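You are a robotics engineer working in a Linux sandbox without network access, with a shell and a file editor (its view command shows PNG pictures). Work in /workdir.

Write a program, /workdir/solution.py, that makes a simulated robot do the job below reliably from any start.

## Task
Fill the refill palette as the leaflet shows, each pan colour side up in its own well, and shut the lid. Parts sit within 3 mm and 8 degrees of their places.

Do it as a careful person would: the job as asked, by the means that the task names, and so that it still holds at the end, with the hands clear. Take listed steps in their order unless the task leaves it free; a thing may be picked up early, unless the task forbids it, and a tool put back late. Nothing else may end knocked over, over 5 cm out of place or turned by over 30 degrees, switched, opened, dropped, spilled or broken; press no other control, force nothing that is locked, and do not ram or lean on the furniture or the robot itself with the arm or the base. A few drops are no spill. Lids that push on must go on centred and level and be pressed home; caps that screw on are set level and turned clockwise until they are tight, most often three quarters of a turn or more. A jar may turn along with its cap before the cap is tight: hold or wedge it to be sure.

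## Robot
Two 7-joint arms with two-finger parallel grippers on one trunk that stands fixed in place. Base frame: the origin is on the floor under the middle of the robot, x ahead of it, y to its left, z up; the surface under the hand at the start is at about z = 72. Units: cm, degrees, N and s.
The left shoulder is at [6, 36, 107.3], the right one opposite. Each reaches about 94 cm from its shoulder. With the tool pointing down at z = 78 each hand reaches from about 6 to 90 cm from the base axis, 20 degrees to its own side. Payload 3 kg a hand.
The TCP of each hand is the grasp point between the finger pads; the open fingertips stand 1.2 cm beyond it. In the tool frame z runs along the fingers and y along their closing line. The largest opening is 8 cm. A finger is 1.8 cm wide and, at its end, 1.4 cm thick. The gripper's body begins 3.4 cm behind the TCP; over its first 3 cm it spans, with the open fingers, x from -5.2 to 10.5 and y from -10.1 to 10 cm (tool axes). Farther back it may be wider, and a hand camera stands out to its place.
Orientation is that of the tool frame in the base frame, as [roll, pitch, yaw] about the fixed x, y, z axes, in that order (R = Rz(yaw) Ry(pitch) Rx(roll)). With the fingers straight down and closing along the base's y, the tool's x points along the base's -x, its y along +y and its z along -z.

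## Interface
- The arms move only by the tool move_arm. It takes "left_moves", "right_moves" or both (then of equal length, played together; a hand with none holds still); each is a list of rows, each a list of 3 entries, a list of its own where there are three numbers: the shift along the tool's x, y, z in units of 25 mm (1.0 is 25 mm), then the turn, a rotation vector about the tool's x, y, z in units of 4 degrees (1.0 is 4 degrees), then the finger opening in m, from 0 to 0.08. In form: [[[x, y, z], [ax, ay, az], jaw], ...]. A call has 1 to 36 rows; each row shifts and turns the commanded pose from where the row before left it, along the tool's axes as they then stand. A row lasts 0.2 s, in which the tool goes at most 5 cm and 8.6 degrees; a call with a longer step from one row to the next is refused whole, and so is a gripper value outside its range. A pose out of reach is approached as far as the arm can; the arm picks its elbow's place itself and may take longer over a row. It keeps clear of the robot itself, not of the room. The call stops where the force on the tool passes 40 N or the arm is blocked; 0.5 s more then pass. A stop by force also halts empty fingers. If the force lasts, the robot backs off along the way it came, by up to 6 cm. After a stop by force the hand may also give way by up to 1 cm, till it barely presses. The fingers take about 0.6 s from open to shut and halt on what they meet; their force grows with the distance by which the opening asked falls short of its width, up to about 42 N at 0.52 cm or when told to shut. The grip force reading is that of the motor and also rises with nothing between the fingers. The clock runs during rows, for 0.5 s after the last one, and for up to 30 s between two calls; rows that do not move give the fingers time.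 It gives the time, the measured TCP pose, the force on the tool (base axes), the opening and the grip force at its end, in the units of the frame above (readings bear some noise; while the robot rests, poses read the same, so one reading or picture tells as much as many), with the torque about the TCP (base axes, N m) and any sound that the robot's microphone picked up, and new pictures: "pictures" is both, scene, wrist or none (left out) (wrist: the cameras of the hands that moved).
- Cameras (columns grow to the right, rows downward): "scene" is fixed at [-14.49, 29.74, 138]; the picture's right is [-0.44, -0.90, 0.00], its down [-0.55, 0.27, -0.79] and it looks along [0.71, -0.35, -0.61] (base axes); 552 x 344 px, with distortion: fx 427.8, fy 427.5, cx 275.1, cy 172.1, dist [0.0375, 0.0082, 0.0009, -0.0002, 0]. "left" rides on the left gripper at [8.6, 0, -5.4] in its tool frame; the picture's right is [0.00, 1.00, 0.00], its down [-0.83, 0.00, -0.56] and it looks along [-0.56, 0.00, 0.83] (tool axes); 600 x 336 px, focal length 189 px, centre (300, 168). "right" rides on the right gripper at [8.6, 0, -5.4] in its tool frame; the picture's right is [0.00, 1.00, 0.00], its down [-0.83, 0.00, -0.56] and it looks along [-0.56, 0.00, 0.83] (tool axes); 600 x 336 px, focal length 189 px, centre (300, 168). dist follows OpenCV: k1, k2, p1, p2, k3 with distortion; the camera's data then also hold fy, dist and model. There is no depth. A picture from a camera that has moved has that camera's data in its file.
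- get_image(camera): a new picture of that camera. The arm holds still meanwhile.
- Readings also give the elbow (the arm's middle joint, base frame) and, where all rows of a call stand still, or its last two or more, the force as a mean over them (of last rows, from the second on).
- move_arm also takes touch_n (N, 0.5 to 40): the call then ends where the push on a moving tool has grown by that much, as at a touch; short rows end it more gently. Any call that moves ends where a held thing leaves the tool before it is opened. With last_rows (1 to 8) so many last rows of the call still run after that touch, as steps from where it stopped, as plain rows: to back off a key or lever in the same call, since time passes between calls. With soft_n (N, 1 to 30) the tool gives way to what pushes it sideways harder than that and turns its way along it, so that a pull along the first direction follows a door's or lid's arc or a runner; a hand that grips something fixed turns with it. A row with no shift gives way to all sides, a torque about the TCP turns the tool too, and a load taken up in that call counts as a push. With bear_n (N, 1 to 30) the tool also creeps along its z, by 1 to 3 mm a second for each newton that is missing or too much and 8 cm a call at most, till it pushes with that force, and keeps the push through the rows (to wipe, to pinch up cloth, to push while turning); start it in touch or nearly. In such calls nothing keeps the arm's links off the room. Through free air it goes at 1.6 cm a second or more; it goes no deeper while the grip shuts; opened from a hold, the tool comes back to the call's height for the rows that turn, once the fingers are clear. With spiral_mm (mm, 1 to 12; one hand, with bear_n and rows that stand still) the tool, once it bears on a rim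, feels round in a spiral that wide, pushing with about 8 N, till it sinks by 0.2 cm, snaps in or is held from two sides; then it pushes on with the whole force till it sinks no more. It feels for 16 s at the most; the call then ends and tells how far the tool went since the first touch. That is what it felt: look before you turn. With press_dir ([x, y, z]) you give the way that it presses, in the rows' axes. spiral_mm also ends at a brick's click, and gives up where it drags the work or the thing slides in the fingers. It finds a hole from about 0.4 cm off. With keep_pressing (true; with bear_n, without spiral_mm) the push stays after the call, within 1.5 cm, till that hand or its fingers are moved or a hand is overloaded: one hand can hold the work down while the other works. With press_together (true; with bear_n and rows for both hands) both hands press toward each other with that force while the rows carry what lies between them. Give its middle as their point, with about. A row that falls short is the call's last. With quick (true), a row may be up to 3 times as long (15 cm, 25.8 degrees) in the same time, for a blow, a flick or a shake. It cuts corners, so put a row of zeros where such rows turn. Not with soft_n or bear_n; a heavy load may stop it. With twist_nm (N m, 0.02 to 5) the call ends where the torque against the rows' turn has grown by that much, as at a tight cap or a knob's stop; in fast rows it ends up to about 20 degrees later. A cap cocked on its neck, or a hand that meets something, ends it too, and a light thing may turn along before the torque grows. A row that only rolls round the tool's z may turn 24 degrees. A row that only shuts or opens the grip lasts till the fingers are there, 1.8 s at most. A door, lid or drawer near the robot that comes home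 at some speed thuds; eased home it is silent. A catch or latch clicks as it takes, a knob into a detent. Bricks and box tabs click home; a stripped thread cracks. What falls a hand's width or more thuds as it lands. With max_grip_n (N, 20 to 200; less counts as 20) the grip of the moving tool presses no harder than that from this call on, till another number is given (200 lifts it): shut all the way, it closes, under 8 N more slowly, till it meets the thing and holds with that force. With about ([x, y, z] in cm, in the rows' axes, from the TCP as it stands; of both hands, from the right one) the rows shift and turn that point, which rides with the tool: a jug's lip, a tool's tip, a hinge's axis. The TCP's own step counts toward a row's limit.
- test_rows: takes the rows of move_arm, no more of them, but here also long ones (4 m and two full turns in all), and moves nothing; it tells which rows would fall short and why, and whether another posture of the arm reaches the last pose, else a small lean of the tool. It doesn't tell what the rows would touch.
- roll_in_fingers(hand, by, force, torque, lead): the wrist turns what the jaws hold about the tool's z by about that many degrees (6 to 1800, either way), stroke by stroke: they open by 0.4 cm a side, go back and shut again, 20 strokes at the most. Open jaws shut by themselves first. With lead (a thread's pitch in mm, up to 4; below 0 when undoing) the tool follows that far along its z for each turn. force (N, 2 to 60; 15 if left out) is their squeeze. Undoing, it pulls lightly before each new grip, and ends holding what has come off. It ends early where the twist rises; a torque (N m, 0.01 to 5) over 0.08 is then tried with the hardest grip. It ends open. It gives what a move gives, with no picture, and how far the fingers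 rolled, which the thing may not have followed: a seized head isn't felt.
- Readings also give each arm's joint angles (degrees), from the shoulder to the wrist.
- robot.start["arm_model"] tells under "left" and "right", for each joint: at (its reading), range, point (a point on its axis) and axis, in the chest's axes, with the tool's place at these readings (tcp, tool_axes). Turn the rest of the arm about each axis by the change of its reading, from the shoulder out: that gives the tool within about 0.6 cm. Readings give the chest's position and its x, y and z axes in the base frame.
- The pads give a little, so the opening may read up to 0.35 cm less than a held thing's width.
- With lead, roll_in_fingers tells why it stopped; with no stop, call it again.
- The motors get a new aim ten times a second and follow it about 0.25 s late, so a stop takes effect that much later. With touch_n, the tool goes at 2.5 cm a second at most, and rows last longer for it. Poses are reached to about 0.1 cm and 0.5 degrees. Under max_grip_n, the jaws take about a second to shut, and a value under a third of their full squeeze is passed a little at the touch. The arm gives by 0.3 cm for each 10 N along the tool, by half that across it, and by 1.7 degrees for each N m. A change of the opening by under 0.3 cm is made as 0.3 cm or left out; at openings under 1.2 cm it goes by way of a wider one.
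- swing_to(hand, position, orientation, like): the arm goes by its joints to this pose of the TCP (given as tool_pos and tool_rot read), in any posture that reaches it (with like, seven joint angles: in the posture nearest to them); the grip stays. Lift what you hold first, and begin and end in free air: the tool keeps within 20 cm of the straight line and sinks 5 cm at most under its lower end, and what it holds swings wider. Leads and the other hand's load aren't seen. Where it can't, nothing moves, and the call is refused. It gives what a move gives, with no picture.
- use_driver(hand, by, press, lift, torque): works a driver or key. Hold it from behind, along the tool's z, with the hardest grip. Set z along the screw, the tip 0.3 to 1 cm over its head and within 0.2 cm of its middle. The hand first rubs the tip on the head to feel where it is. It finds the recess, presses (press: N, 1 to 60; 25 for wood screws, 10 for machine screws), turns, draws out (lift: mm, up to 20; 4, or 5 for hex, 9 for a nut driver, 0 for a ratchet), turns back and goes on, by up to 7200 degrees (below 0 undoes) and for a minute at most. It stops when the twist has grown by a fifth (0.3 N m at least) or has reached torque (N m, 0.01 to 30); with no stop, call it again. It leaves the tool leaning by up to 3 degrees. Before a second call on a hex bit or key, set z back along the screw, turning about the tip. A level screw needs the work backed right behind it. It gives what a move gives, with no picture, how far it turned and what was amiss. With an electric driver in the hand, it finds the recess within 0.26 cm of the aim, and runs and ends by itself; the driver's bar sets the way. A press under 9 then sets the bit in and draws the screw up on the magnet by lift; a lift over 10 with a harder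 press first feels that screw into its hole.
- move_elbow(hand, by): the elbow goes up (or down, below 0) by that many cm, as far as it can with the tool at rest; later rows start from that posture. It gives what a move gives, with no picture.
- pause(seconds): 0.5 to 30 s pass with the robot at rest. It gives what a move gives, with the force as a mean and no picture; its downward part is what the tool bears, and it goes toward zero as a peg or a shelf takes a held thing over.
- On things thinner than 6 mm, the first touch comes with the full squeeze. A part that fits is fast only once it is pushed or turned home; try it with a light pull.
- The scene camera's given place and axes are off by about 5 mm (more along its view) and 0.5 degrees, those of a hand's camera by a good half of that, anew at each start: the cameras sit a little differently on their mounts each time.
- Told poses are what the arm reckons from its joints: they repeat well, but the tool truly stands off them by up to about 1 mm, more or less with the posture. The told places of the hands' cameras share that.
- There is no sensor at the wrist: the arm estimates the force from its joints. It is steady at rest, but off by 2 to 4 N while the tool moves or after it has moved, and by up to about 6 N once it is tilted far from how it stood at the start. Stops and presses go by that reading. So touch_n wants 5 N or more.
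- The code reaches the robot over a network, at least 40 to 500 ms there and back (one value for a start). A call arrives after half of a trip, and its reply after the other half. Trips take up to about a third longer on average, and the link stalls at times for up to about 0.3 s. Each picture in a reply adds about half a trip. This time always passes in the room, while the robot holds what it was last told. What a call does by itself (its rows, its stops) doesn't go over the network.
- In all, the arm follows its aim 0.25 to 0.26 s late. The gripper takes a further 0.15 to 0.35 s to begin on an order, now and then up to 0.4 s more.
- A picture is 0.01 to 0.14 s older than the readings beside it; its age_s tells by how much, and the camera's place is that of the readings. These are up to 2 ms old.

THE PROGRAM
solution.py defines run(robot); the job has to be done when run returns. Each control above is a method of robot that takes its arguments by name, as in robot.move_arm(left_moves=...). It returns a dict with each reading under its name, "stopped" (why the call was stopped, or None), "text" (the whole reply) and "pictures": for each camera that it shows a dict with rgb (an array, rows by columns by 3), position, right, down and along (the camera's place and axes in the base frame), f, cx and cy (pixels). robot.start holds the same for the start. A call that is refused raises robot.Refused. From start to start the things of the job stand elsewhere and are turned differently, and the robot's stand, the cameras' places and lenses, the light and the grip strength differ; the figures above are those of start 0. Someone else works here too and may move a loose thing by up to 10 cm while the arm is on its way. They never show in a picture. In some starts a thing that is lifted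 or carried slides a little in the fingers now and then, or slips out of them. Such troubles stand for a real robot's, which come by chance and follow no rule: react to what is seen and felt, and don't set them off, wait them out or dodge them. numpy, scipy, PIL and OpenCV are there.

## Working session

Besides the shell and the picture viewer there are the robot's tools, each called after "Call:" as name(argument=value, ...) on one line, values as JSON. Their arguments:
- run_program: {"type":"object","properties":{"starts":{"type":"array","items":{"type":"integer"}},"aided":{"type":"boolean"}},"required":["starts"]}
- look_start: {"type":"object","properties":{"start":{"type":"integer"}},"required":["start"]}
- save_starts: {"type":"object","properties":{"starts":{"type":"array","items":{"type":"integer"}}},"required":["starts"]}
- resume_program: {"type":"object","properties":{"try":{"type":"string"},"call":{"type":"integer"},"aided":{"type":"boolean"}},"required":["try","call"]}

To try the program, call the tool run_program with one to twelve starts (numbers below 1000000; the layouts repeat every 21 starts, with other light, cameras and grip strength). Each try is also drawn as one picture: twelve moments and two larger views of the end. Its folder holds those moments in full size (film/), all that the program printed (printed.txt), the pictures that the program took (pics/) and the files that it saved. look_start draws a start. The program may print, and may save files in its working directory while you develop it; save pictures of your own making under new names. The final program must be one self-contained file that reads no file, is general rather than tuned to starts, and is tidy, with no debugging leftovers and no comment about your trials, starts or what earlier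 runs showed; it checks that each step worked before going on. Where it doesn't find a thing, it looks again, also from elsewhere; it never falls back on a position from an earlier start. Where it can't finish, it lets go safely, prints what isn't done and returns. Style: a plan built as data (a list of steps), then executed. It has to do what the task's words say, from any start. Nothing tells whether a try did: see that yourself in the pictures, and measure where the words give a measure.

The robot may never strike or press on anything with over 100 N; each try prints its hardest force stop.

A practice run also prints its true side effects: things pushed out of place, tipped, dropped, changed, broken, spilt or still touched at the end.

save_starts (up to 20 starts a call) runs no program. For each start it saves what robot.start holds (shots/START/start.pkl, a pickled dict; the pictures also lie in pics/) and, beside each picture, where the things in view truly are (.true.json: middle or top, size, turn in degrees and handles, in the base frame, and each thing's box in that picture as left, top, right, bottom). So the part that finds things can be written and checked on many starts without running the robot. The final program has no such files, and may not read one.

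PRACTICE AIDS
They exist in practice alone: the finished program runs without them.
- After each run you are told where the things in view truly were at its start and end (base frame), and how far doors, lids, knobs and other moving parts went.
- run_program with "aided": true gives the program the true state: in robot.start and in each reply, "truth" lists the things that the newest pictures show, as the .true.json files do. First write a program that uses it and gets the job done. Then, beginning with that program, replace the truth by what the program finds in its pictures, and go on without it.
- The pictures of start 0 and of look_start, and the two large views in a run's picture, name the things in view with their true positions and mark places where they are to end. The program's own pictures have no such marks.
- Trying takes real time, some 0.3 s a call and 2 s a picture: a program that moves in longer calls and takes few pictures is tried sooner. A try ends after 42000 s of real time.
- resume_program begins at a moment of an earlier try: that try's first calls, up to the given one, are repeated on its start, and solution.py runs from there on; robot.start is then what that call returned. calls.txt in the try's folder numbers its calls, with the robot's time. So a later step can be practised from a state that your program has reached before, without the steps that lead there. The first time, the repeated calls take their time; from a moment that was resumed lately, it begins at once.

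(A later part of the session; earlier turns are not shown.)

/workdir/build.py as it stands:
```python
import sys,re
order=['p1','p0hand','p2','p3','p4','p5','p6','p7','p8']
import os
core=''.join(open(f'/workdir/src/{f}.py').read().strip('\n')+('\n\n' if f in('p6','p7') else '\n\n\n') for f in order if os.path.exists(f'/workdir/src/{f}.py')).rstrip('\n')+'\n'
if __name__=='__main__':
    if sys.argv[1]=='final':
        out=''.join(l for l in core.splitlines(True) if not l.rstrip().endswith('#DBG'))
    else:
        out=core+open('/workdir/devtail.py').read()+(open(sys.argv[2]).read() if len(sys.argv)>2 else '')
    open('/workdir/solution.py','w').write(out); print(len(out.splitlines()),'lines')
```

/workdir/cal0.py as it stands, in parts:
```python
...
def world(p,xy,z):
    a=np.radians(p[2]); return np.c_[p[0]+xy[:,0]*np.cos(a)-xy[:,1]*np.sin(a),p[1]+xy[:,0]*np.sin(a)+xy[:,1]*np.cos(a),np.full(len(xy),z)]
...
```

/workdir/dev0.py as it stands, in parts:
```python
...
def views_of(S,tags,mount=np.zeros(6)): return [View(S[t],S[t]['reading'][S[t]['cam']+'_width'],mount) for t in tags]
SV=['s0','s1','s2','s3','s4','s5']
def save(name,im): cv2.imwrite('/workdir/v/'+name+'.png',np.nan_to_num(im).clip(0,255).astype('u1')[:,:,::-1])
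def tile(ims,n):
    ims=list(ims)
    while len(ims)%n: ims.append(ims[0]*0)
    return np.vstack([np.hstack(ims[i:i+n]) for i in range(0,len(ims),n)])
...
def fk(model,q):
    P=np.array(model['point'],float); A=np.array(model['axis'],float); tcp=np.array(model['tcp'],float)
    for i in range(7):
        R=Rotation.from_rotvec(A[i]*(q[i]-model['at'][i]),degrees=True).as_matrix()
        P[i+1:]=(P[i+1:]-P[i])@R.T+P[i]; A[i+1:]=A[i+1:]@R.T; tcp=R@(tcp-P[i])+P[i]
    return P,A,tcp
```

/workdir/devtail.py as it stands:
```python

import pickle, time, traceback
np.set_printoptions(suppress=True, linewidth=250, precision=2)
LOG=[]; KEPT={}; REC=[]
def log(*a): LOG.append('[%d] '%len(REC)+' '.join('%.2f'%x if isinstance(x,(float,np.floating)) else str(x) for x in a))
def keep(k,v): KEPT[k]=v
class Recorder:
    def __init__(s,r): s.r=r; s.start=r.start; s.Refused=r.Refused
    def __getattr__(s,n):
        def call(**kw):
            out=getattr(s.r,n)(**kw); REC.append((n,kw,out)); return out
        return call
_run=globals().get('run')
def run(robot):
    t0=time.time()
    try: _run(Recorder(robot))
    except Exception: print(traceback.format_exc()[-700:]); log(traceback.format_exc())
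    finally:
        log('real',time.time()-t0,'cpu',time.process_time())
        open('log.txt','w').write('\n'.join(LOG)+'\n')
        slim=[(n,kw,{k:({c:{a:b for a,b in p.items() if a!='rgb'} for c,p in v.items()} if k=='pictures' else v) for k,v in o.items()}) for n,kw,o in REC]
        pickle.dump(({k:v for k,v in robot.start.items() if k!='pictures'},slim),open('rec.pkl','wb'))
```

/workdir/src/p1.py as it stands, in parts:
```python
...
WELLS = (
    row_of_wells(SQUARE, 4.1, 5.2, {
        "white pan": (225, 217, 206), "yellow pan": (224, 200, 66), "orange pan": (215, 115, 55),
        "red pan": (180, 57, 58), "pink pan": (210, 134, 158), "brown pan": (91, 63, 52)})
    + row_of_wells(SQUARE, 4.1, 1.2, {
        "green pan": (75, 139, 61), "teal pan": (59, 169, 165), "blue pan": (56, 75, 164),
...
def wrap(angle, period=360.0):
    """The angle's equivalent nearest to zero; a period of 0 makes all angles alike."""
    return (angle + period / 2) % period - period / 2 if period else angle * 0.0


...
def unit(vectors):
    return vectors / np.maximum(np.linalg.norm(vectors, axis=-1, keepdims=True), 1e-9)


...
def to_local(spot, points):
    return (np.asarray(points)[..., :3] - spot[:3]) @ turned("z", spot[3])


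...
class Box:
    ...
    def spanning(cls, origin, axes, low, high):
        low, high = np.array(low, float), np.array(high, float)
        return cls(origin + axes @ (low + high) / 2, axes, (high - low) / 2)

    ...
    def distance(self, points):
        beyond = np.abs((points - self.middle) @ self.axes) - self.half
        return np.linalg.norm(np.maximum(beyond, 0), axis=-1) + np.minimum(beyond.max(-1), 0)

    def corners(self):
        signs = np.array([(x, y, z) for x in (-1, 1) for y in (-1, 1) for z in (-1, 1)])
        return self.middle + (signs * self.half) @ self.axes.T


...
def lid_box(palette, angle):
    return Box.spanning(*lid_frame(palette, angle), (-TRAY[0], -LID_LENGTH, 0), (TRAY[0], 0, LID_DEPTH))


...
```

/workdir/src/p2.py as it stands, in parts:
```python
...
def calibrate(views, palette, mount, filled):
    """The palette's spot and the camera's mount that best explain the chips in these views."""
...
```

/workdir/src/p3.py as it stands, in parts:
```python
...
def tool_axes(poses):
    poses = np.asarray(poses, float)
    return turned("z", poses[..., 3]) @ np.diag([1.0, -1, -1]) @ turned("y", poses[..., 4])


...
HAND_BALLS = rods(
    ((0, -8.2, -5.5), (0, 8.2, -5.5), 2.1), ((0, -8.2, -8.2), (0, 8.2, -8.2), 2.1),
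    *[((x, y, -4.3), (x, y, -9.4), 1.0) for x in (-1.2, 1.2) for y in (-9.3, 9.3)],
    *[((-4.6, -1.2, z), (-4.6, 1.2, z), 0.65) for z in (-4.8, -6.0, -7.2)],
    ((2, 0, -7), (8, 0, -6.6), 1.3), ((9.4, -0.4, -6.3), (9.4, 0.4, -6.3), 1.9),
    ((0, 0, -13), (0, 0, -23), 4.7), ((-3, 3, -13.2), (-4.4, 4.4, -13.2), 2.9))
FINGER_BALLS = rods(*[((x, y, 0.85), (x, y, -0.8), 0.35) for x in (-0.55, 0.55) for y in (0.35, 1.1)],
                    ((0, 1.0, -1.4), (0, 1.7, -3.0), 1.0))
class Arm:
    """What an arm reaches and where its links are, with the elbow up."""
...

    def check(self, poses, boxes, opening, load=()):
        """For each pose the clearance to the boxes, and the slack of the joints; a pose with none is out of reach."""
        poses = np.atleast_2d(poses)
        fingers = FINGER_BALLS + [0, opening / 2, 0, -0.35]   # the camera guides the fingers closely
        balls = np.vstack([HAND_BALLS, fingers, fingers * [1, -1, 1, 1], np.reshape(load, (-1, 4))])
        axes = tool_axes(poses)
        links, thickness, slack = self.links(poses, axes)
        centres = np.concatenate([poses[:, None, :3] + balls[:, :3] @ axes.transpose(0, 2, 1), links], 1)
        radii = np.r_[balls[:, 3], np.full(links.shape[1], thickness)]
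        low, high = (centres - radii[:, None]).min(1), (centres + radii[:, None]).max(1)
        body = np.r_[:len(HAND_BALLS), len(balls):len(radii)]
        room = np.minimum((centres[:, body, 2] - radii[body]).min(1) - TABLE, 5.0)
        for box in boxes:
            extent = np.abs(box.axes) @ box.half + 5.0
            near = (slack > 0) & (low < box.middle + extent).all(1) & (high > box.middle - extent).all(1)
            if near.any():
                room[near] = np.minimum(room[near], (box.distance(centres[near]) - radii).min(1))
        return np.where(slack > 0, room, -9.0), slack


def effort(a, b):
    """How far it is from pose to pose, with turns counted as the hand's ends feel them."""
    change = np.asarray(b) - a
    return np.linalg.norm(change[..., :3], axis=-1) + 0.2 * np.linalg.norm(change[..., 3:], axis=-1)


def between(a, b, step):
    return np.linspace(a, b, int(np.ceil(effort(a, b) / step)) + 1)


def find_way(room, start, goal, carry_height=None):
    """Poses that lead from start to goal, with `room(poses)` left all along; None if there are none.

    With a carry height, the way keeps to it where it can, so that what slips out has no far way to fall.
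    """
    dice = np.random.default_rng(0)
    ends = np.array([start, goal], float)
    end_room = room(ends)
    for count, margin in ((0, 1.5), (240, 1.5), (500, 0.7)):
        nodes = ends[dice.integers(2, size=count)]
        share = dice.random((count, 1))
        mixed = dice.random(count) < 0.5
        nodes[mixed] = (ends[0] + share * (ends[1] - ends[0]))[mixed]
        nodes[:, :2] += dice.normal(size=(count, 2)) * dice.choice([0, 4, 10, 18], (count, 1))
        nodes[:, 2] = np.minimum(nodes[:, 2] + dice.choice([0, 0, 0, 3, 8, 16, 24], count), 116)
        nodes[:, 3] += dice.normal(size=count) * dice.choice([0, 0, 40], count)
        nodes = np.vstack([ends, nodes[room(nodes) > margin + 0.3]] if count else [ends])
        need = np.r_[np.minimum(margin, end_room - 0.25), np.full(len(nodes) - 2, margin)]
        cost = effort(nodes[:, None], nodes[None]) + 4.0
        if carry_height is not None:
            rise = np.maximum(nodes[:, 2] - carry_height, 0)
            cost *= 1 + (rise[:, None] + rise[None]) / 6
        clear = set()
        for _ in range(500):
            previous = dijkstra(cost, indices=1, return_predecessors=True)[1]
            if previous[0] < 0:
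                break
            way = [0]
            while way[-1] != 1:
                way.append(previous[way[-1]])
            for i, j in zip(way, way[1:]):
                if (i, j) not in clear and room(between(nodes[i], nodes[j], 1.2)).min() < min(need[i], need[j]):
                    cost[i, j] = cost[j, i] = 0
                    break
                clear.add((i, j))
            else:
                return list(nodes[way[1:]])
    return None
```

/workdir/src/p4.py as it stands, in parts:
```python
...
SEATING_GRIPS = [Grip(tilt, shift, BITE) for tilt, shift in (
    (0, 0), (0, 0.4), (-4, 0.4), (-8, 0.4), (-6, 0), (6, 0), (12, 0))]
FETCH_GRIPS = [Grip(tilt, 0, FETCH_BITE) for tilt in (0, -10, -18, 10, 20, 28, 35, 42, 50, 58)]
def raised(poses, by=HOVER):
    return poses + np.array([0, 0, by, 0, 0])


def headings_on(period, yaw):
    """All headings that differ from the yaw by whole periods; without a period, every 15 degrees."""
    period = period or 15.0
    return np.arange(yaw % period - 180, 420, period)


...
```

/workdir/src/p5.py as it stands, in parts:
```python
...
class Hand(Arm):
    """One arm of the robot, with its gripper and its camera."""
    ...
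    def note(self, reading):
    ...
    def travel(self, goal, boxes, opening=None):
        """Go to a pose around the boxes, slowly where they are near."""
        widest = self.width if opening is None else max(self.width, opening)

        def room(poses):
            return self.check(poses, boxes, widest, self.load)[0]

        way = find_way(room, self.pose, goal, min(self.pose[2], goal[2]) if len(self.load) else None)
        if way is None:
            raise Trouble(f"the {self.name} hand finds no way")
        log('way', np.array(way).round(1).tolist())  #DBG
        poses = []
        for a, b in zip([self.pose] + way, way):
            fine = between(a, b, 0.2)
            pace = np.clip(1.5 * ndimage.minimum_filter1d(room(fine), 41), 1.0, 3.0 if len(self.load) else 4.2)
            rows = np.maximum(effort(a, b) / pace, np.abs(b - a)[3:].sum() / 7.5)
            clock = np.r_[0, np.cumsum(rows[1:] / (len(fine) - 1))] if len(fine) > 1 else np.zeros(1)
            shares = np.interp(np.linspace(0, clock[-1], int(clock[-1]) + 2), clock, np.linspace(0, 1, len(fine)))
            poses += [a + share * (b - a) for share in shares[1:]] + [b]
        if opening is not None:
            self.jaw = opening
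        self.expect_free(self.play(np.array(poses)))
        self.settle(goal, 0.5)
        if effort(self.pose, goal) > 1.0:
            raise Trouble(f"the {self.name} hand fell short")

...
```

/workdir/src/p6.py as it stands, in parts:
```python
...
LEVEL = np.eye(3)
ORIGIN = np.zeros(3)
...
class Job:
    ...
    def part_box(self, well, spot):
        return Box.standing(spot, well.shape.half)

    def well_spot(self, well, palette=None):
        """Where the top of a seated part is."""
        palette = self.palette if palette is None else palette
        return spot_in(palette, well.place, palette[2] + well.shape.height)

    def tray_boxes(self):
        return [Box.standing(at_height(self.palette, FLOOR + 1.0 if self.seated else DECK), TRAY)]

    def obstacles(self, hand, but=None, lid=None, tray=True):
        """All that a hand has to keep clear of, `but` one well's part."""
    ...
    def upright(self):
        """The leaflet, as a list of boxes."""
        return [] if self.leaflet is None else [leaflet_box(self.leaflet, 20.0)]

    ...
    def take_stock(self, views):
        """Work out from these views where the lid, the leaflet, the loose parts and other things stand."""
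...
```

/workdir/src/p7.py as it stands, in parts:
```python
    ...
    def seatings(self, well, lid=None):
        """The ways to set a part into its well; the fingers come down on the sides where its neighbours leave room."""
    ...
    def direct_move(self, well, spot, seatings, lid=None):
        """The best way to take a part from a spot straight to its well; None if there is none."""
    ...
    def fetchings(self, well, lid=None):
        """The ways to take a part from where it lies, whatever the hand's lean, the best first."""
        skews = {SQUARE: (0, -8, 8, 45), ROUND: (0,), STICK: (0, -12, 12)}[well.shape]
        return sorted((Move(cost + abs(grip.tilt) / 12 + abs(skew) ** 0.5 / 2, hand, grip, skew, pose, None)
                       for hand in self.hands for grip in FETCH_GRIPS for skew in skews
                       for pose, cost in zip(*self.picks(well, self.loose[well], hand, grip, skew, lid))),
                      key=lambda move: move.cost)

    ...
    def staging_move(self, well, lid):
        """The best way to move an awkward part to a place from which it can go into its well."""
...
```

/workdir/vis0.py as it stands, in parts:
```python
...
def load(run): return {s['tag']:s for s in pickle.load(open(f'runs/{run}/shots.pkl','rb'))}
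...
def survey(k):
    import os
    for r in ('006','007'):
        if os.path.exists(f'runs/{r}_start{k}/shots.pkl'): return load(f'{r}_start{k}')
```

```bash
cd /workdir && python - <<'E'
from dev0 import *
st,calls=pickle.load(open('runs/009_start5/rec.pkl','rb'))
a=Arm('left',st); s=np.array([56.52,-33.34,102.02,-54.23,32.3])
print('start vs parked hand box',a.check(s,[Box.spanning(ORIGIN, LEVEL, (0, -47, 112), (42, -23, 150))],8))
E
python - <<'E'
import re
p=open('/workdir/src/p3.py').read()
p=p.replace('''    def check(self, poses, boxes, opening, load=()):
        """For each pose the clearance to the boxes, and the slack of the joints; a pose with none is out of reach."""
''','''    def check(self, poses, boxes, opening, load=(), least=0.0):
        """For each pose the clearance to the boxes and the joints' slack; with less than `least` it is out of reach."""
''')
p=p.replace("near = (slack > 0) &","near = (slack > least) &").replace("return np.where(slack > 0, room, -9.0), slack","return np.where(slack > least, room, -np.inf), slack")
p=p.replace('''    end_room = room(ends)
''','''    end_room = np.maximum(room(ends), -3.0) - 0.25

    def passable(a, b, margin):
        """Only close to an end that is itself in a tight place may the way be as tight."""
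        poses = between(a, b, 1.2)
        return (room(poses) > np.minimum((end_room + 0.08 * effort(poses[:, None], ends)).min(1), margin)).all()

''')
p=p.replace('''        need = np.r_[np.minimum(margin, end_room - 0.25), np.full(len(nodes) - 2, margin)]
''','')
p=p.replace("if (i, j) not in clear and room(between(nodes[i], nodes[j], 1.2)).min() < min(need[i], need[j]):","if (i, j) not in clear and not passable(nodes[i], nodes[j], margin):")
open('/workdir/src/p3.py','w').write(p)
p=open('/workdir/src/p5.py').read()
p=p.replace('''        widest = self.width if opening is None else max(self.width, opening)

        def room(poses):
            return self.check(poses, boxes, widest, self.load)[0]
''','''        widest = self.width if opening is None else max(self.width, opening)
        least = min(self.check([self.pose, goal], [], widest)[1].min() - 2, 0)

        def room(poses):
            return self.check(poses, boxes, widest, self.load, least)[0]
''')
open('/workdir/src/p5.py','w').write(p)
E
cat > t3.py <<'E'
from dev0 import *
# worlds with clutter from the stored survey pictures
st,_=pickle.load(open('runs/009_start5/rec.pkl','rb'))
class R: start=st
W0=pickle.load(open('v/world.pkl','rb')); out={}
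for k in range(20):
    S=survey(k); job=Job(R); job.palette=np.array(W0[k][0]); 
    views=views_of(S,SV+['l0','l1','l2'])
    pal,m=calibrate(views,job.palette,np.zeros(6),set()); job.palette=pal
    LOG.clear(); job.take_stock(views)
    out[k]=dict(palette=job.palette,lid=job.lid,leaflet=job.leaflet,light=job.light,clutter=[(b.middle,b.axes,b.half) for b in job.clutter],loose={w.name:s for w,s in job.loose.items()})
    print(k,len(job.loose),len(job.clutter),job.light,flush=True)
pickle.dump(out,open('v/worlds2.pkl','wb'))
E
time python t3.py
```

```text
start vs parked hand box (array([-2.31]), array([16.04]))
0 17 41 [1.01 0.99 1.  ]
1 18 54 [1.02 1.02 0.97]
2 18 61 [1.   1.01 0.99]
3 18 73 [1.03 1.   0.96]
4 18 32 [0.99 1.   1.01]
5 18 40 [0.97 0.99 1.04]
6 18 65 [1.02 1.   0.98]
7 18 24 [0.99 1.01 1.  ]
8 18 39 [1.02 1.   0.97]
9 18 35 [1.01 0.99 0.99]
10 18 39 [0.94 0.96 1.09]
11 18 42 [0.99 1.   1.01]
12 18 45 [1.   1.01 0.99]
13 18 55 [0.99 1.   1.02]
14 18 26 [0.99 1.   1.01]
15 18 47 [1.06 1.   0.94]
16 18 55 [0.98 0.99 1.03]
17 18 33 [1.   1.   1.01]
18 18 54 [1.   0.99 1.01]
19 18 49 [1.02 1.01 0.97]
real	4m14.663s
user	4m8.495s
sys	0m5.790s
```

```bash
cd /workdir && cat >> dev0.py <<'E'
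def world_job(w,run='009_start5'):
    class R: start=pickle.load(open(f'/workdir/runs/{run}/rec.pkl','rb'))[0]
    job=Job(R); job.palette=w['palette']; job.lid=w['lid']; job.leaflet=w['leaflet']; job.light=w['light']
    job.clutter=[Box(*b) for b in w['clutter']]; job.loose={x:w['loose'][x.name] for x in WELLS if x.name in w['loose']}
    job.safe_places=[s[:2] for s in job.loose.values()]
    return job
E
cat > t4.py <<'E'
from dev0 import *
W=pickle.load(open('v/worlds2.pkl','rb'))
for k in map(int,sys.argv[1:]):
    job=world_job(W[k]); t=time.time(); line=[]
    for well in WELLS:
        if well not in job.loose: continue
        s=job.seatings(well); m=job.direct_move(well,job.loose[well],s)
        tag=well.name[:4]
        if not s: line.append(tag+':NOSEAT')
        elif m: line.append(m.hand.name[0]+('%d'%m.grip.tilt if m.grip.tilt else '')+('s' if m.grip.shift else '')); job.active=m.hand
        else:
            f=job.fetchings(well); loc=to_local(job.palette,job.loose[well])[:2].round(0)
            if f:
                m=job.staging_move(well,job.lid)
                line.append('[%s%s F%s t%d k%d]'%(tag,loc,m.hand.name[0],m.grip.tilt,m.skew) if m else '[%s NOSTAGE]'%tag)
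            else:
                ok=[(a,[(g.hand.name[0],g.grip.tilt,g.skew) for g in job.fetchings(well,a)[:1]]) for a in (90,75,60,30)]
                line.append('<%s%s %s>'%(tag,loc,next((o for o in ok if o[1]),'NONE')))
        del job.loose[well]; job.seated.add(well)
    print(k,' '.join(line),'%.0fs'%(time.time()-t),flush=True)
E
(python t4.py 0 1 2 3 4 5 6 7 8 9 > v/o1.txt &  python t4.py 10 11 12 13 14 15 16 17 18 19 > v/o2.txt; wait); cat v/o1.txt v/o2.txt
```

```text
0 l-8s l-8s [oran[-4. 20.] Fl t42 k0] [red [  8. -38.] Fl t28 k0] <pink[-11. -25.] NONE> l-8s l-8s [teal[ -4. -29.] Fl t50 k45] l l-8s r-8s <blac[-12. -18.] NONE> r12 r12 l l-8s [bron[13. 18.] Fr t35 k0] 12s
1 l-8s l-8s <oran[ 0. 15.] (90, [('r', 35, -8)])> l-8s <pink[-6. 19.] (90, [('r', 20, 45)])> brow:NOSEAT <gree[-27.  16.] NONE> <teal[-35. -13.] NONE> l-8s [purp[-21.  13.] Fr t0 k45] <grey[-22.   4.] NONE> <blac[-24.  -1.] NONE> r-8s [seco[16. 13.] Fl t35 k0] r r r12 <bron[ 9. 17.] (90, [('l', 28, 0)])> 12s
2 l-8s <yell[-28.   2.] NONE> <oran[-12.  13.] (60, [('r', 20, 45)])> l-4s <pink[-23.  10.] (90, [('r', 28, 45)])> [brow[  6. -19.] Fr t10 k0] l-8s l l l [grey[-34. -11.] Fl t28 k8] [blac[-33.  20.] Fr t-10 k45] ls l-8s l12 r12 r12 r12 10s
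3 l-4s l-4s l-4s <red [-14.  24.] (75, [('l', -18, 0)])> r-8s <brow[ 4. 24.] NONE> <gree[-5. 17.] (60, [('l', 0, 45)])> l <blue[ 8. 31.] NONE> l r-8s <blac[ 7. 18.] NONE> l-8s l l12 l12 l12 l12 8s
4 l-4s <yell[-1. 15.] (90, [('l', -18, -8)])> [oran[13. 32.] Fr t0 k0] [red [-3. 29.] Fr t0 k0] <pink[12. 14.] (90, [('r', -18, 0)])> l-8s [gree[-9. 19.] Fl t-18 k0] l l <purp[-14.  16.] (90, [('l', -10, 0)])> l [blac[-22.  40.] Fl t-18 k0] l12 l12 l12 l12 l l12 14s
5 [whit[-20.   6.] Fr t28 k0] l-8s l-8s [red [-25.   0.] Fr t-18 k0] [pink[-31.  -6.] Fl t35 k-8] <brow[-35. -10.] NONE> <gree[-25.  14.] NONE> <teal[10. 13.] (75, [('r', 35, 45)])> l l12 l <blac[-10.  17.] (90, [('r', -10, -8)])> [firs[20. 13.] Fl t0 k12] l12 l12 l12 l12 l12 9s
6 l-8s <yell[ 26. -16.] NONE> l-8s l-8s r-8s r-8s <gree[10. 15.] (90, [('r', 42, 0)])> [teal[ 32. -11.] Fr t35 k45] l [purp[17. 13.] Fl t-18 k0] l ls <firs[-10.  17.] (90, [('r', 35, 0)])> l12 l-4s l12 l12 l12 9s
7 <whit[ 1. 15.] (90, [('l', -18, 0)])> [yell[ 8. 28.] Fl t-10 k0] r-8s [red [ 7. 41.] Fl t20 k-8] [pink[21. 12.] Fl t-10 k45] <brow[16. 23.] NONE> [gree[ 4. 22.] Fl t35 k45] <teal[11. 20.] (75, [('l', -10, 0)])> <blue[16. 15.] (90, [('l', -18, -8)])> l-4s l l-4s l-8s l12 l12 l l12 l 12s
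8 <whit[-28.   3.] NONE> l-8s l-8s l-8s <pink[-19.   8.] (90, [('r', 0, 8)])> [brow[-15.  15.] Fr t35 k0] <gree[-2. 17.] (90, [('r', 28, -8)])> <teal[-28.  -5.] NONE> [blue[-26.  15.] Fr t-18 k45] l12 <grey[-29. -11.] NONE> l <firs[ 2. 12.] NONE> l12 l l l l12 8s
9 <whit[-32.   3.] NONE> l-8s l-8s l-8s [pink NOSTAGE] brow:NOSEAT l l-8s l [purp[-36. -17.] Fl t35 k0] l12 [blac[-24.  16.] Fr t0 k0] r r r12 r12 l12 <bron[ 1. 17.] (90, [('r', 28, 0)])> 6s
10 [whit[ 15. -29.] Fr t35 k8] l-8s l-8s [red [  3. -29.] Fr t20 k45] <pink[ -6. -35.] NONE> l-8s l <teal[ 21. -31.] NONE> r-8s l-8s l-4s r-4s <firs[-21.  19.] NONE> [seco[18. 17.] Fl t35 k12] <high[ 4. 16.] (90, [('r', 35, 0)])> r12 r12 <bron[-8. 13.] (90, [('l', -18, 0)])> 8s
11 [whit[-23.   6.] Fl t-18 k8] l-4s l-8s <red [-29.  11.] NONE> <pink[-30.   3.] NONE> brow:NOSEAT l [teal[-26.  18.] Fr t0 k45] <blue[-5. 12.] (75, [('l', 42, 0)])> [purp[-18.  11.] Fr t0 k45] l12 <blac[-6. 18.] (90, [('l', 20, 0)])> r r12 r r r12 l12 9s
12 l-8s l-4s <oran[-28.   6.] NONE> l-4s <pink[-5. 16.] (60, [('l', 0, 0)])> brow:NOSEAT <gree[-40.  -4.] NONE> l l <purp[-14.  17.] (90, [('r', 35, 45)])> l l12 r r12 r12 r12 r l12 5s
13 l-8s <yell[ 4. 15.] (75, [('r', 28, 8)])> l-4s <red [-24.   6.] NONE> l-4s <brow[-30.   2.] NONE> l l <blue[-13.  12.] (75, [('r', -18, 45)])> l12 l12 <blac[-18.  10.] (90, [('r', 0, 45)])> r r12 l l12 l12 <bron[13. 12.] (90, [('l', 50, 0)])> 7s
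14 whit:NOSEAT l-4s [oran[15. 11.] Fr t35 k45] l-4s <pink[-24.  13.] NONE> l-8s l l12 <blue[-2. 17.] (75, [('r', 20, 45)])> r <grey[-11.  17.] (30, [('l', 20, 0)])> [blac[-25.   4.] Fl t28 k8] r r r12 r r12 r 5s
15 l-8s l-8s <oran[ 2. 16.] (90, [('r', 28, 45)])> [red [-20.  19.] Fr t0 k8] [pink[-15.  18.] Fr t28 k-8] brow:NOSEAT <gree[-28.   6.] NONE> r6 [blue[-17.  10.] Fr t20 k45] <purp[-31.  15.] NONE> [grey[-36.  -4.] Fl t-18 k0] <blac[-9. 17.] (90, [('r', 28, 0)])> r12 r-8s r12 l12 l12 l12 11s
16 l-8s l-8s l-4s l-4s ls brow:NOSEAT r12 l [blue[-26.   8.] Fr t0 k-8] [purp[-32.  -8.] Fl t-18 k0] [grey[-28.  -1.] Fl t28 k45] [blac[-38. -22.] Fl t-18 k0] r r12 <high[-4. 15.] (90, [('r', 35, 0)])> r <peac[11. 17.] (75, [('l', 10, 0)])> r12 9s
17 [whit[-27.  20.] Fr t0 k-8] l-4s <oran[-33.  13.] NONE> l-4s ls brow:NOSEAT l12 <teal[-43. -10.] NONE> l12 l <grey[-12.  15.] (90, [('r', 35, 0)])> l12 l r r12 <rose[ 9. 15.] (90, [('l', -18, 0)])> r12 r12 5s
18 l-8s l-8s l-8s <red [-29.  -9.] NONE> ls l-8s l l r12 r12 [grey[-31. -20.] Fl t20 k0] l l12 r12 r r12 r12 l 3s
19 l-8s [yell[  8. -22.] Fl t-18 k0] [oran[ -8. -24.] Fr t-10 k45] <red [ -0. -23.] NONE> l-8s l-8s <gree[ -7. -29.] NONE> l l r-4s r l-4s l [seco[ 9. 19.] Fr t-18 k12] <high[-11.  13.] (90, [('l', 50, 0)])> [rose[-10.  21.] Fl t28 k0] l l12 11s
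```

```bash
cd /workdir && cat >> dev0.py <<'E'
def topview(job,k=5,extra=()):
    im=np.full((110*k,100*k,3),255,'u1')
    def px(p): return np.stack([(p[...,0]-15)*k,(55-p[...,1])*k],-1)
    def box(b,col,fill=False):
        h=cv2.convexHull((px(b.corners())*8).astype(np.int32))
        cv2.polylines(im,[h],True,col,1,cv2.LINE_AA,3)
    for b in sorted(job.clutter,key=lambda b:b.corners()[:,2].max()):
        h=(b.corners()[:,2].max()-72)/18; box(b,(int(255*h),0,int(255*(1-h))))
    for b in job.upright()+job.tray_boxes(): box(b,(120,120,120))
    box(lid_box(job.palette,job.lid),(0,160,0))
    for w,s in job.loose.items():
        h=cv2.convexHull((px(job.part_box(w,s).corners())*8).astype(np.int32)); cv2.fillConvexPoly(im,h,w.colour,cv2.LINE_AA,3); box(job.part_box(w,s),(0,0,0))
    for a in job.hands: cv2.circle(im,tuple(px(a.shoulder).astype(int).tolist()),80*k,(200,200,0),1)
    return im
E
python - <<'E'
from dev0 import *
W=pickle.load(open('v/worlds2.pkl','rb'))
ims=[]
for k in (0,1,3,8,11,17):
    im=topview(world_job(W[k])); cv2.putText(im,str(k),(5,25),0,1,(0,0,0),2); ims.append(im)
save('a',tile(ims,3))
E
```

```text
(no output)
```

View /workdir/v/a.png

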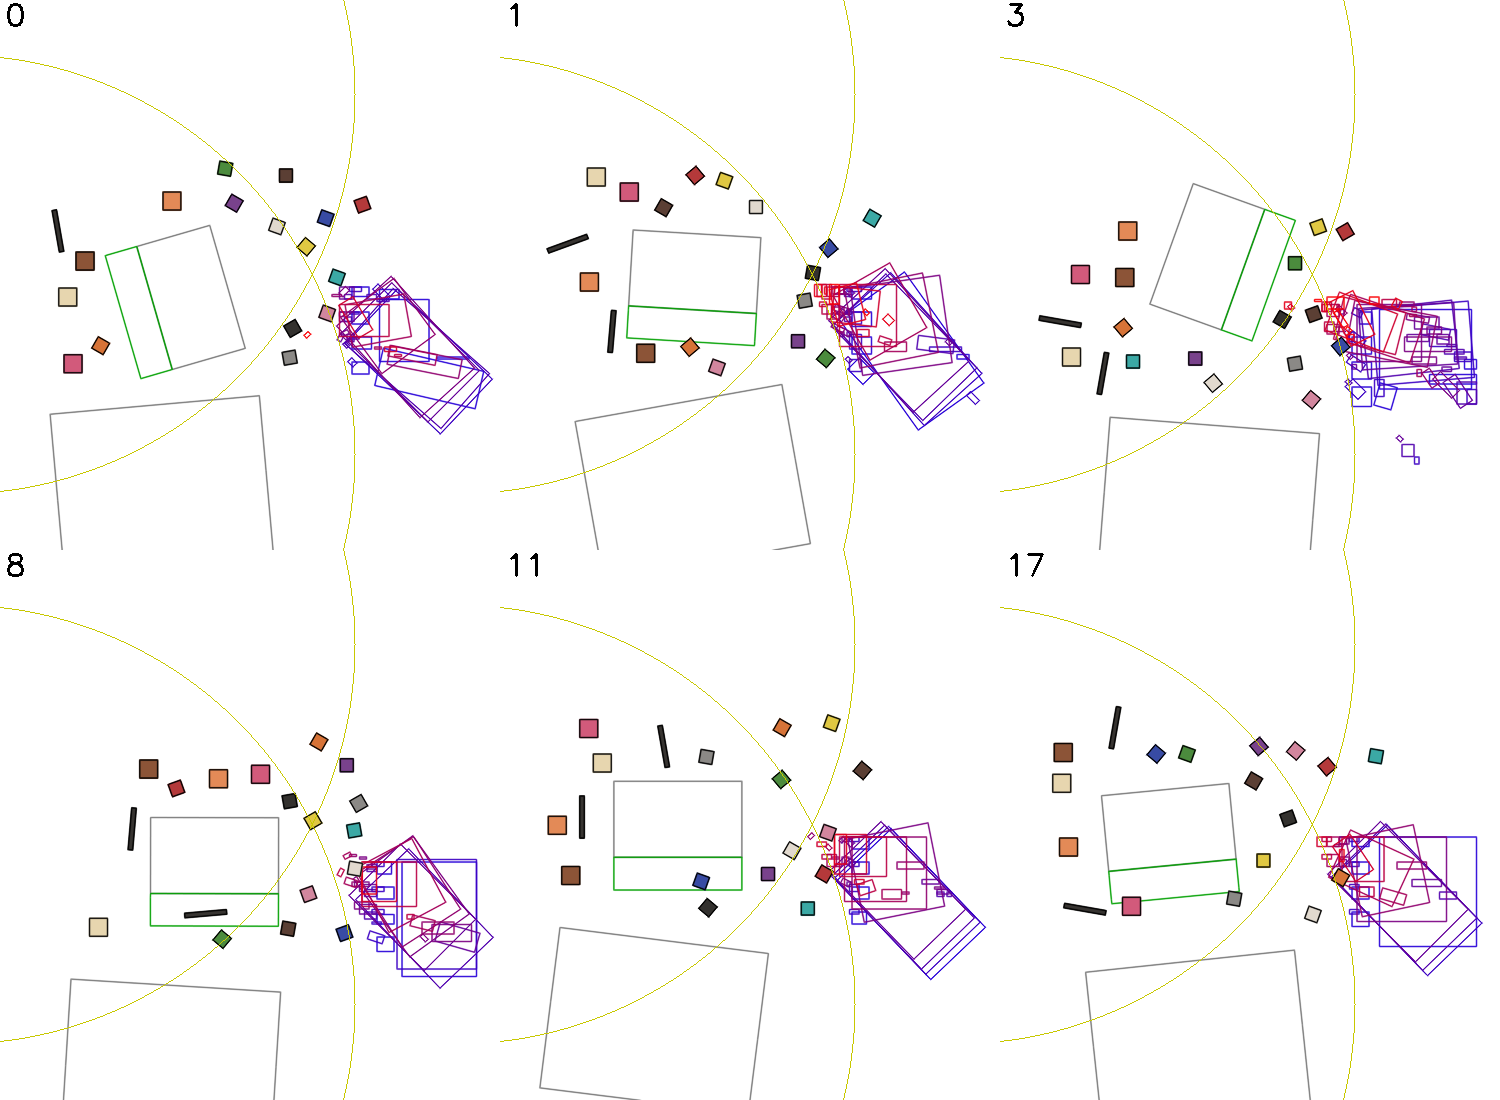

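```bash
cd /workdir && python - <<'E'
from dev0 import *
W={k:pickle.load(open(f'runs/009_start{k}/world.pkl','rb')) for k in (0,1,2,3,4,6,7,9)}
pickle.dump(W,open('v/worlds3.pkl','wb'))
ims=[]
for k in (0,1,2,3,7,9):
    im=topview(world_job(W[k])); cv2.putText(im,str(k),(5,25),0,1,(0,0,0),2); ims.append(im)
save('a',tile(ims,3))
E
sed -i 's/worlds2/worlds3/' t4.py; (python t4.py 0 1 2 3 > v/o1.txt &  python t4.py 4 6 7 9 > v/o2.txt; wait); cat v/o1.txt v/o2.txt
```

```text
0 l-8s l-8s [oran[-4. 20.] Fl t42 k0] [red [  8. -38.] Fl t28 k0] r-8s l-8s l-8s [teal[ -4. -29.] Fr t35 k0] l l-8s r r r12 r r12 l l-8s [bron[13. 19.] Fr t35 k0] 15s
1 l-8s l-8s <oran[-0. 15.] (90, [('r', 35, -8)])> l-8s <pink[-6. 19.] (90, [('r', 20, 45)])> brow:NOSEAT [gree[-27.  16.] Fr t0 k0] <teal[-35. -13.] NONE> l-8s [purp[-22.  13.] Fr t0 k-8] l12 l12 [firs[16. 13.] Fl t35 k0] r-8s r r r12 <bron[ 9. 17.] (90, [('l', 28, 0)])> 16s
2 l-8s [yell[-28.   2.] Fr t0 k0] <oran[-12.  13.] (60, [('r', 20, 45)])> l-4s [pink[-23.  11.] Fr t-10 k0] l-6 l-8s l l l [grey[-35. -11.] Fl t28 k8] r12 ls l-8s l12 r12 r12 r12 10s
3 l-4s l-4s l-8s <red [-14.  24.] (75, [('l', -18, 0)])> r-4s r-8s <gree[-5. 17.] (90, [('r', -10, 45)])> l <blue[ 8. 31.] NONE> l r [blac[ 6. 18.] Fr t-18 k8] l12 l12 l12 l12 l12 l12 7s
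4 l-4s <yell[-1. 15.] (90, [('l', -18, -8)])> [oran[13. 32.] Fr t0 k0] [red [-3. 29.] Fr t0 k0] <pink[12. 14.] (90, [('r', -18, 0)])> l-8s [gree[-9. 19.] Fl t-18 k0] l l <purp[-14.  16.] (90, [('l', -10, 0)])> l [blac[-22.  40.] Fl t-18 k0] l12 l12 l12 l12 l l12 16s
6 l-8s [yell[ 26. -16.] Fr t-18 k0] l-8s l-8s r-8s r-8s <gree[10. 15.] (90, [('r', -10, 0)])> [teal[ 32. -11.] Fr t35 k45] l [purp[17. 13.] Fl t-18 k0] l l l12 <seco[-10.  17.] (90, [('r', 28, 0)])> l-4s l12 l12 l12 11s
7 <whit[ 1. 15.] (90, [('l', -18, 0)])> [yell[ 8. 28.] Fl t-10 k0] r-8s [red [ 7. 40.] Fl t20 k0] <pink[21. 12.] (60, [('l', -10, 0)])> <brow[17. 23.] (90, [('l', 10, -8)])> [gree[ 5. 22.] Fl t-10 k45] <teal[11. 20.] (90, [('l', 0, -8)])> <blue[17. 15.] (90, [('l', 0, 0)])> l-4s l l-4s l12 l l12 l l12 l 15s
9 <whit[-32.   3.] (30, [('r', 50, -8)])> l-8s l-8s l-8s <pink[-14.  16.] (90, [('r', -10, 0)])> brow:NOSEAT l l l [purp[-36. -16.] Fl t35 k0] l12 r12 r r r12 r12 l12 [bron[ 1. 17.] Fr t-18 k0] 6s
```

View /workdir/v/a.png

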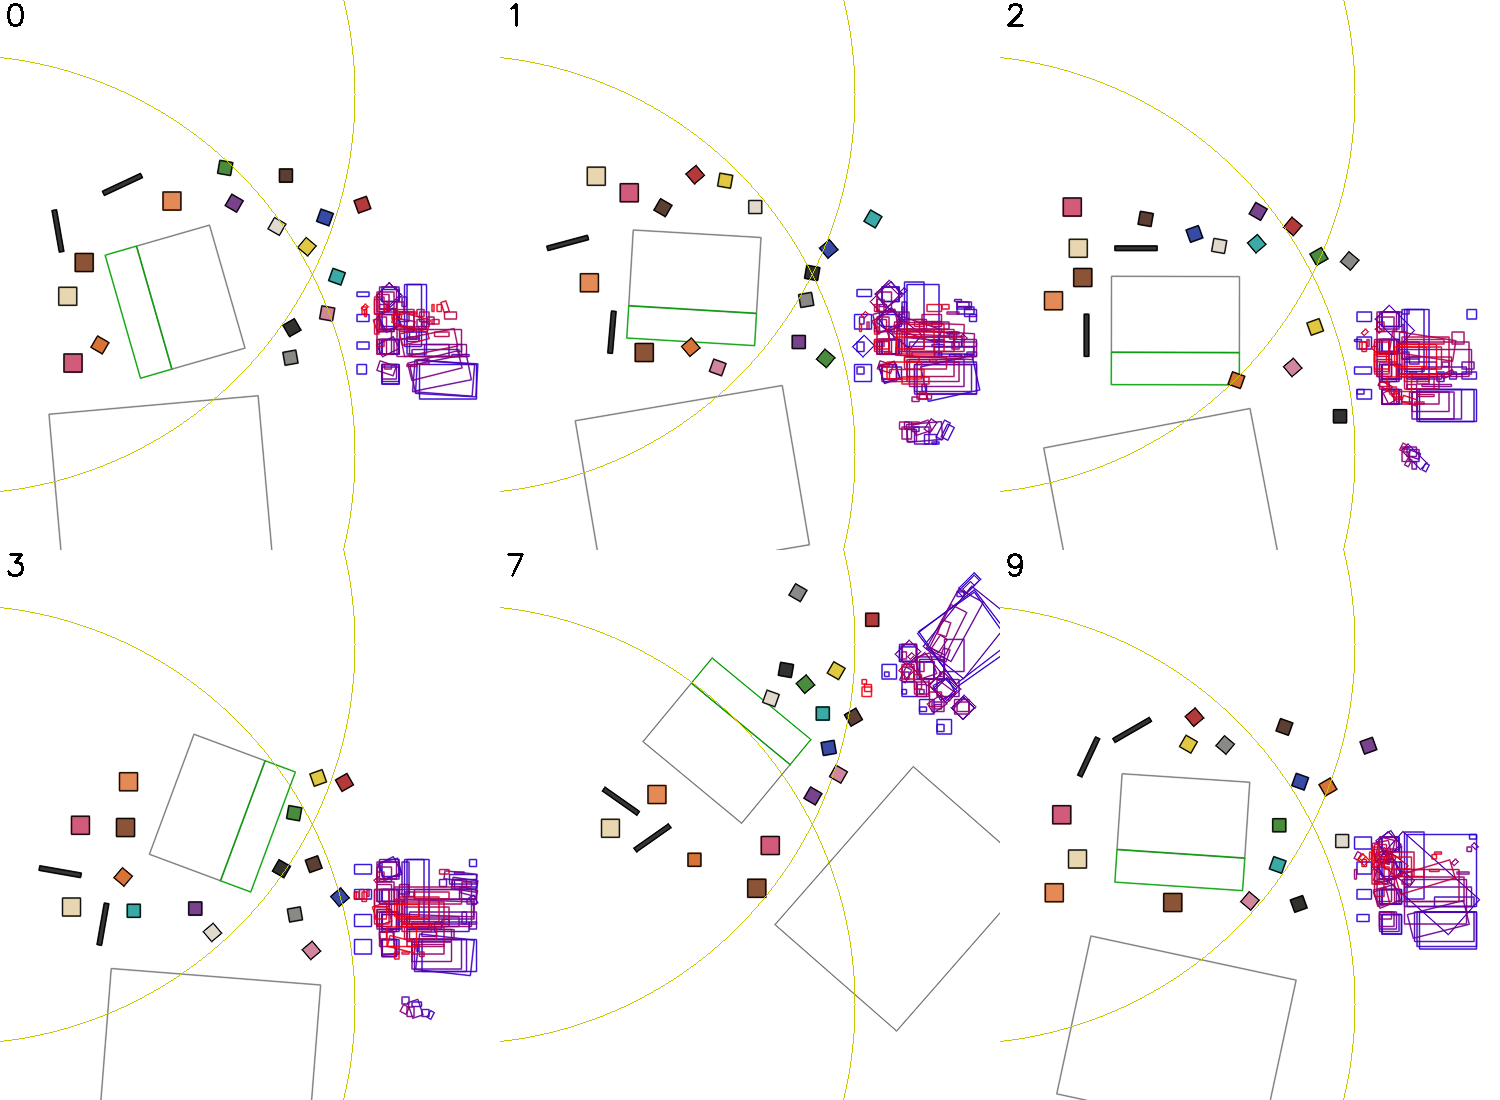

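```bash
cd /workdir && cat >> dev0.py <<'E'
def why(job,hand,pose,boxes,opening):
    pose=np.atleast_2d(pose); fingers=FINGER_BALLS+[0,opening/2,0,-0.35]
    balls=np.vstack([HAND_BALLS,fingers,fingers*[1,-1,1,1]]); axes=tool_axes(pose)
    links,th,slack=hand.links(pose,axes)
    c=np.concatenate([pose[:,None,:3]+balls[:,:3]@axes.transpose(0,2,1),links],1)[0]; r=np.r_[balls[:,3],np.full(links.shape[1],th)]
    d=np.array([b.distance(c)-r for b in boxes]); i,j=np.unravel_index(d.argmin(),d.shape)
    return 'slack %.0f room %.2f box %s half %s ball %s'%(slack[0],d[i,j],boxes[i].middle.round(0),boxes[i].half.round(1),balls[j].round(1) if j<len(balls) else 'link%d'%(j-len(balls)))
WN={w.name.split()[0]:w for w in WELLS}
E
python - <<'E'
from dev0 import *
W=pickle.load(open('v/worlds3.pkl','rb'))
job=world_job(W[1]); w=WN['brown']; job.loose={WN['teal']:job.loose[WN['teal']]}; spot=job.well_spot(w)
for hand in job.hands:
  for g in SEATING_GRIPS[:4]:
    for p in g.poses(spot,headings_on(180,spot[3]+90)):
        s=why(job,hand,p,job.obstacles(hand,w,None,False),3.7)
        if abs(wrap(p[3]-87))<20 and hand.check(p,[],3)[1][0]>-10: print(hand.name,g,p[3].round(),s, '|', why(job,hand,raised(p),job.obstacles(hand,w,None,False),3.7))
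for k,n in ((1,'teal'),(3,'blue'),(9,'white')):
    job=world_job(W[k]); w=WN[n]; print(k,n,job.loose[w]); res=[]
    for hand in job.hands:
        for g in FETCH_GRIPS:
            for skew in (0,-8,8,45):
                for p in g.poses(job.loose[w],headings_on(90,job.loose[w][3]+skew)):
                    B=job.obstacles(hand,w); r,s=hand.check(p,B,3.7,least=-12)
                    if np.isfinite(r[0]): res.append((min(r[0],s[0]/4),hand.name,g.tilt,skew,p[3].round(),r[0].round(2),why(job,hand,p,B,3.7)))
    for r in sorted(res,reverse=True)[:6]: print('  ',r[1:])
E
```

```text
left Grip(tilt=0, shift=0, bite=0.42) 87.0 slack 2 room 0.20 box [ 53. -10.  80.] half [12.8  7.6  0.1] ball [-4.6  0.4 -4.8  0.6] | slack 6 room 1.19 box [41. -9. 80.] half [0.2 7.6 0.4] ball [-4.6 -1.2 -4.8  0.6]
left Grip(tilt=0, shift=0.4, bite=0.42) 87.0 slack 2 room 0.46 box [41. -9. 80.] half [0.2 7.6 0.4] ball [-4.6 -1.2 -4.8  0.6] | slack 5 room 1.51 box [41. -9. 80.] half [0.2 7.6 0.4] ball [-4.6 -1.2 -4.8  0.6]
left Grip(tilt=-4, shift=0.4, bite=0.42) 87.0 slack -2 room 0.75 box [41. -9. 80.] half [0.2 7.6 0.4] ball [-4.6 -1.2 -4.8  0.6] | slack 2 room 1.93 box [41. -9. 80.] half [0.2 7.6 0.4] ball [-4.6 -1.2 -4.8  0.6]
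left Grip(tilt=-8, shift=0.4, bite=0.42) 87.0 slack -5 room 1.13 box [41. -9. 80.] half [0.2 7.6 0.4] ball [-4.6 -1.2 -4.8  0.6] | slack -1 room 2.37 box [41. -9. 80.] half [0.2 7.6 0.4] ball [-4.6 -1.2 -4.8  0.6]
1 teal [89.5 11.3 73.  60. ]
   ('left', 35, 8, np.float64(-22.0), np.float64(2.42), 'slack -2 room 2.78 box [81.  5. 72.] half [1.3 1.3 0.5] ball [-1.2  9.3 -4.3  1. ]')
   ('left', 42, 45, np.float64(15.0), np.float64(1.61), 'slack -7 room 2.35 box [81.  5. 72.] half [1.3 1.3 0.5] ball [-4.6  1.2 -6.   0.6]')
   ('left', 42, -8, np.float64(322.0), np.float64(1.61), 'slack -7 room 2.17 box [81.  5. 72.] half [1.3 1.3 0.5] ball [-1.2  9.3 -4.3  1. ]')
   ('left', 50, 45, np.float64(15.0), np.float64(0.65), 'slack -7 room 1.53 box [81.  5. 72.] half [1.3 1.3 0.5] ball [-4.6  1.2 -7.2  0.6]')
   ('left', 58, 45, np.float64(15.0), np.float64(-0.33), 'slack -8 room 0.59 box [81.  5. 72.] half [1.3 1.3 0.5] ball [-4.6  1.2 -7.2  0.6]')
   ('left', 28, 8, np.float64(-22.0), np.float64(3.19), 'slack -9 room 3.25 box [81.  5. 72.] half [1.3 1.3 0.5] ball [-1.2  9.3 -4.3  1. ]')
3 blue [ 82.9  -14.35  73.    40.  ]
   ('right', -18, 8, np.float64(228.0), np.float64(-0.39), 'slack 15 room -0.39 box [ 92. -19.  76.] half [1.7 2.  4.4] ball [-1.2 -9.3 -4.3  1. ]')
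   ('right', 35, 8, np.float64(48.0), np.float64(-0.4), 'slack 4 room -0.40 box [ 87. -14.  80.] half [1.  0.4 8.1] ball [ 9.4  0.4 -6.3  1.9]')
   ('right', -10, 0, np.float64(220.0), np.float64(-0.51), 'slack 13 room -0.51 box [ 86. -14.  77.] half [0.7 0.4 5.1] ball [-4.6 -1.2 -7.2  0.6]')
   ('right', -18, 0, np.float64(220.0), np.float64(-0.74), 'slack 13 room -0.74 box [ 86. -14.  80.] half [0.7 0.2 8.1] ball [-4.6 -1.2 -4.8  0.6]')
   ('right', -10, 8, np.float64(228.0), np.float64(-0.8), 'slack 11 room -0.80 box [ 92. -19.  76.] half [1.7 2.  4.4] ball [-1.2 -9.3 -4.3  1. ]')
   ('right', 42, 8, np.float64(48.0), np.float64(-0.85), 'slack 4 room -0.85 box [ 86. -14.  80.] half [0.7 0.2 8.1] ball [ 9.4  0.4 -6.3  1.9]')
9 white [83.35 -3.1  73.    0.  ]
   ('left', 35, -8, np.float64(-8.0), np.float64(-0.24), 'slack -2 room -0.24 box [88. -7. 80.] half [0.7 0.9 8.1] ball [ 9.4  0.4 -6.3  1.9]')
   ('right', -18, 8, np.float64(188.0), np.float64(0.7), 'slack -2 room 0.70 box [86. -6. 77.] half [0.8 0.4 5.1] ball [-4.6 -1.2 -4.8  0.6]')
   ('left', 42, -8, np.float64(-8.0), np.float64(0.45), 'slack -3 room 0.45 box [87. -6. 81.] half [0.6 0.4 8.9] ball [ 9.4  0.4 -6.3  1.9]')
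   ('left', 42, 0, np.float64(0.0), np.float64(0.71), 'slack -3 room 0.71 box [87. -6. 81.] half [0.6 0.4 8.9] ball [ 9.4  0.4 -6.3  1.9]')
   ('right', 20, 8, np.float64(368.0), np.float64(-0.99), 'slack 1 room -0.99 box [91. -5. 78.] half [1.7 1.9 5.9] ball [ 9.4  0.4 -6.3  1.9]')
   ('right', -18, 0, np.float64(180.0), np.float64(0.3), 'slack -4 room 0.30 box [86. -6. 77.] half [0.8 0.4 5.1] ball [-4.6 -1.2 -4.8  0.6]')
```

```bash
cd /workdir && cat > t5.py <<'E'
from dev0 import *
D=[]
for f in sorted(glob.glob('runs/0*/rec.pkl')):
    st,calls=pickle.load(open(f,'rb'))
    class R: start=st
    H={n:Hand(n,R) for n in ('left','right')}
    for n,kw,o in calls:
        if n!='move_arm': continue
        h=H['left' if 'left_moves' in kw else 'right']; old=h.pose; h.note(o)
        if effort(old,h.pose)<3: continue
        q=o[h.name+'_joint angles']; P,A,t=fk(st['arm_model'][h.name],q)
        D.append((h,h.pose.copy(),q,P+st['chest position'],A))
def model(h,poses,eps,sw):
    axes=tool_axes(poses); down=axes[...,2]; knuckle=poses[:,:3]-h.stem*down
    level=unit((knuckle-h.shoulder)*[1,1,0]); forearm=unit(level+[0,0,-.3])
    for _ in range(5):
        aim=forearm+eps*(level+[0,0,.5])
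        outward=unit(aim-(aim*down).sum(-1,keepdims=True)*down)
        wrist=knuckle-h.offset*outward; span=np.linalg.norm(wrist-h.shoulder,axis=-1,keepdims=True); line=(wrist-h.shoulder)/span
        bend=h.crook+np.arccos(np.clip((h.lower**2+span**2-h.upper**2)/(2*h.lower*span),-1,1))
        up=unit([0,0,1]-line*line[:,2:]); up=up*np.cos(sw)+h.side*np.cross(up,line)*np.sin(sw)
        forearm=line*np.cos(bend)-up*np.sin(bend)
    return wrist,forearm
if __name__=='__main__':
  print(len(D))
  for eps in (0,.1,.2,.35,.6):
    for sw in (0,10,20,30):
        E=[];F=[]
        for h,p,q,P,A in D:
            w,f=model(h,p[None],eps,np.radians(sw)); E.append(np.linalg.norm(w[0]-P[4])); F.append(np.degrees(np.arccos(abs(f[0]@A[4]))))
        print(eps,sw,'wrist',np.percentile(E,[50,90,100]),'fore',np.percentile(F,[50,90,100]))
E
python t5.py
```

```text
229
0 0 wrist [0.85 2.71 5.08] fore [nan nan nan]
0 10 wrist [0.92 1.66 3.21] fore [nan nan nan]
0 20 wrist [1.54 2.65 4.13] fore [nan nan nan]
0 30 wrist [2.41 3.76 5.2 ] fore [nan nan nan]
0.1 0 wrist [0.89 2.75 5.08] fore [nan nan nan]
0.1 10 wrist [0.97 1.84 3.46] fore [nan nan nan]
0.1 20 wrist [1.2  2.51 3.76] fore [nan nan nan]
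0.1 30 wrist [1.98 3.54 4.77] fore [16.33 22.32 26.52]
0.2 0 wrist [0.93 2.87 5.08] fore [nan nan nan]
0.2 10 wrist [1.08 1.96 3.66] fore [nan nan nan]
0.2 20 wrist [1.15 2.37 3.45] fore [nan nan nan]
0.2 30 wrist [1.7  3.28 4.41] fore [16.49 22.6  26.67]
0.35 0 wrist [1.03 2.94 5.08] fore [nan nan nan]
0.35 10 wrist [1.17 2.17 3.87] fore [nan nan nan]
0.35 20 wrist [1.21 2.32 3.32] fore [nan nan nan]
0.35 30 wrist [1.44 3.07 4.24] fore [16.71 22.97 26.86]
0.6 0 wrist [1.15 3.23 5.08] fore [nan nan nan]
0.6 10 wrist [1.26 2.44 4.12] fore [nan nan nan]
0.6 20 wrist [1.32 2.4  3.36] fore [nan nan nan]
0.6 30 wrist [1.35 2.89 4.09] fore [17.04 23.41 27.12]/workdir/t5.py:30: RuntimeWarning: invalid value encountered in arccos
  w,f=model(h,p[None],eps,np.radians(sw)); E.append(np.linalg.norm(w[0]-P[4])); F.append(np.degrees(np.arccos(abs(f[0]@A[4]))))
```

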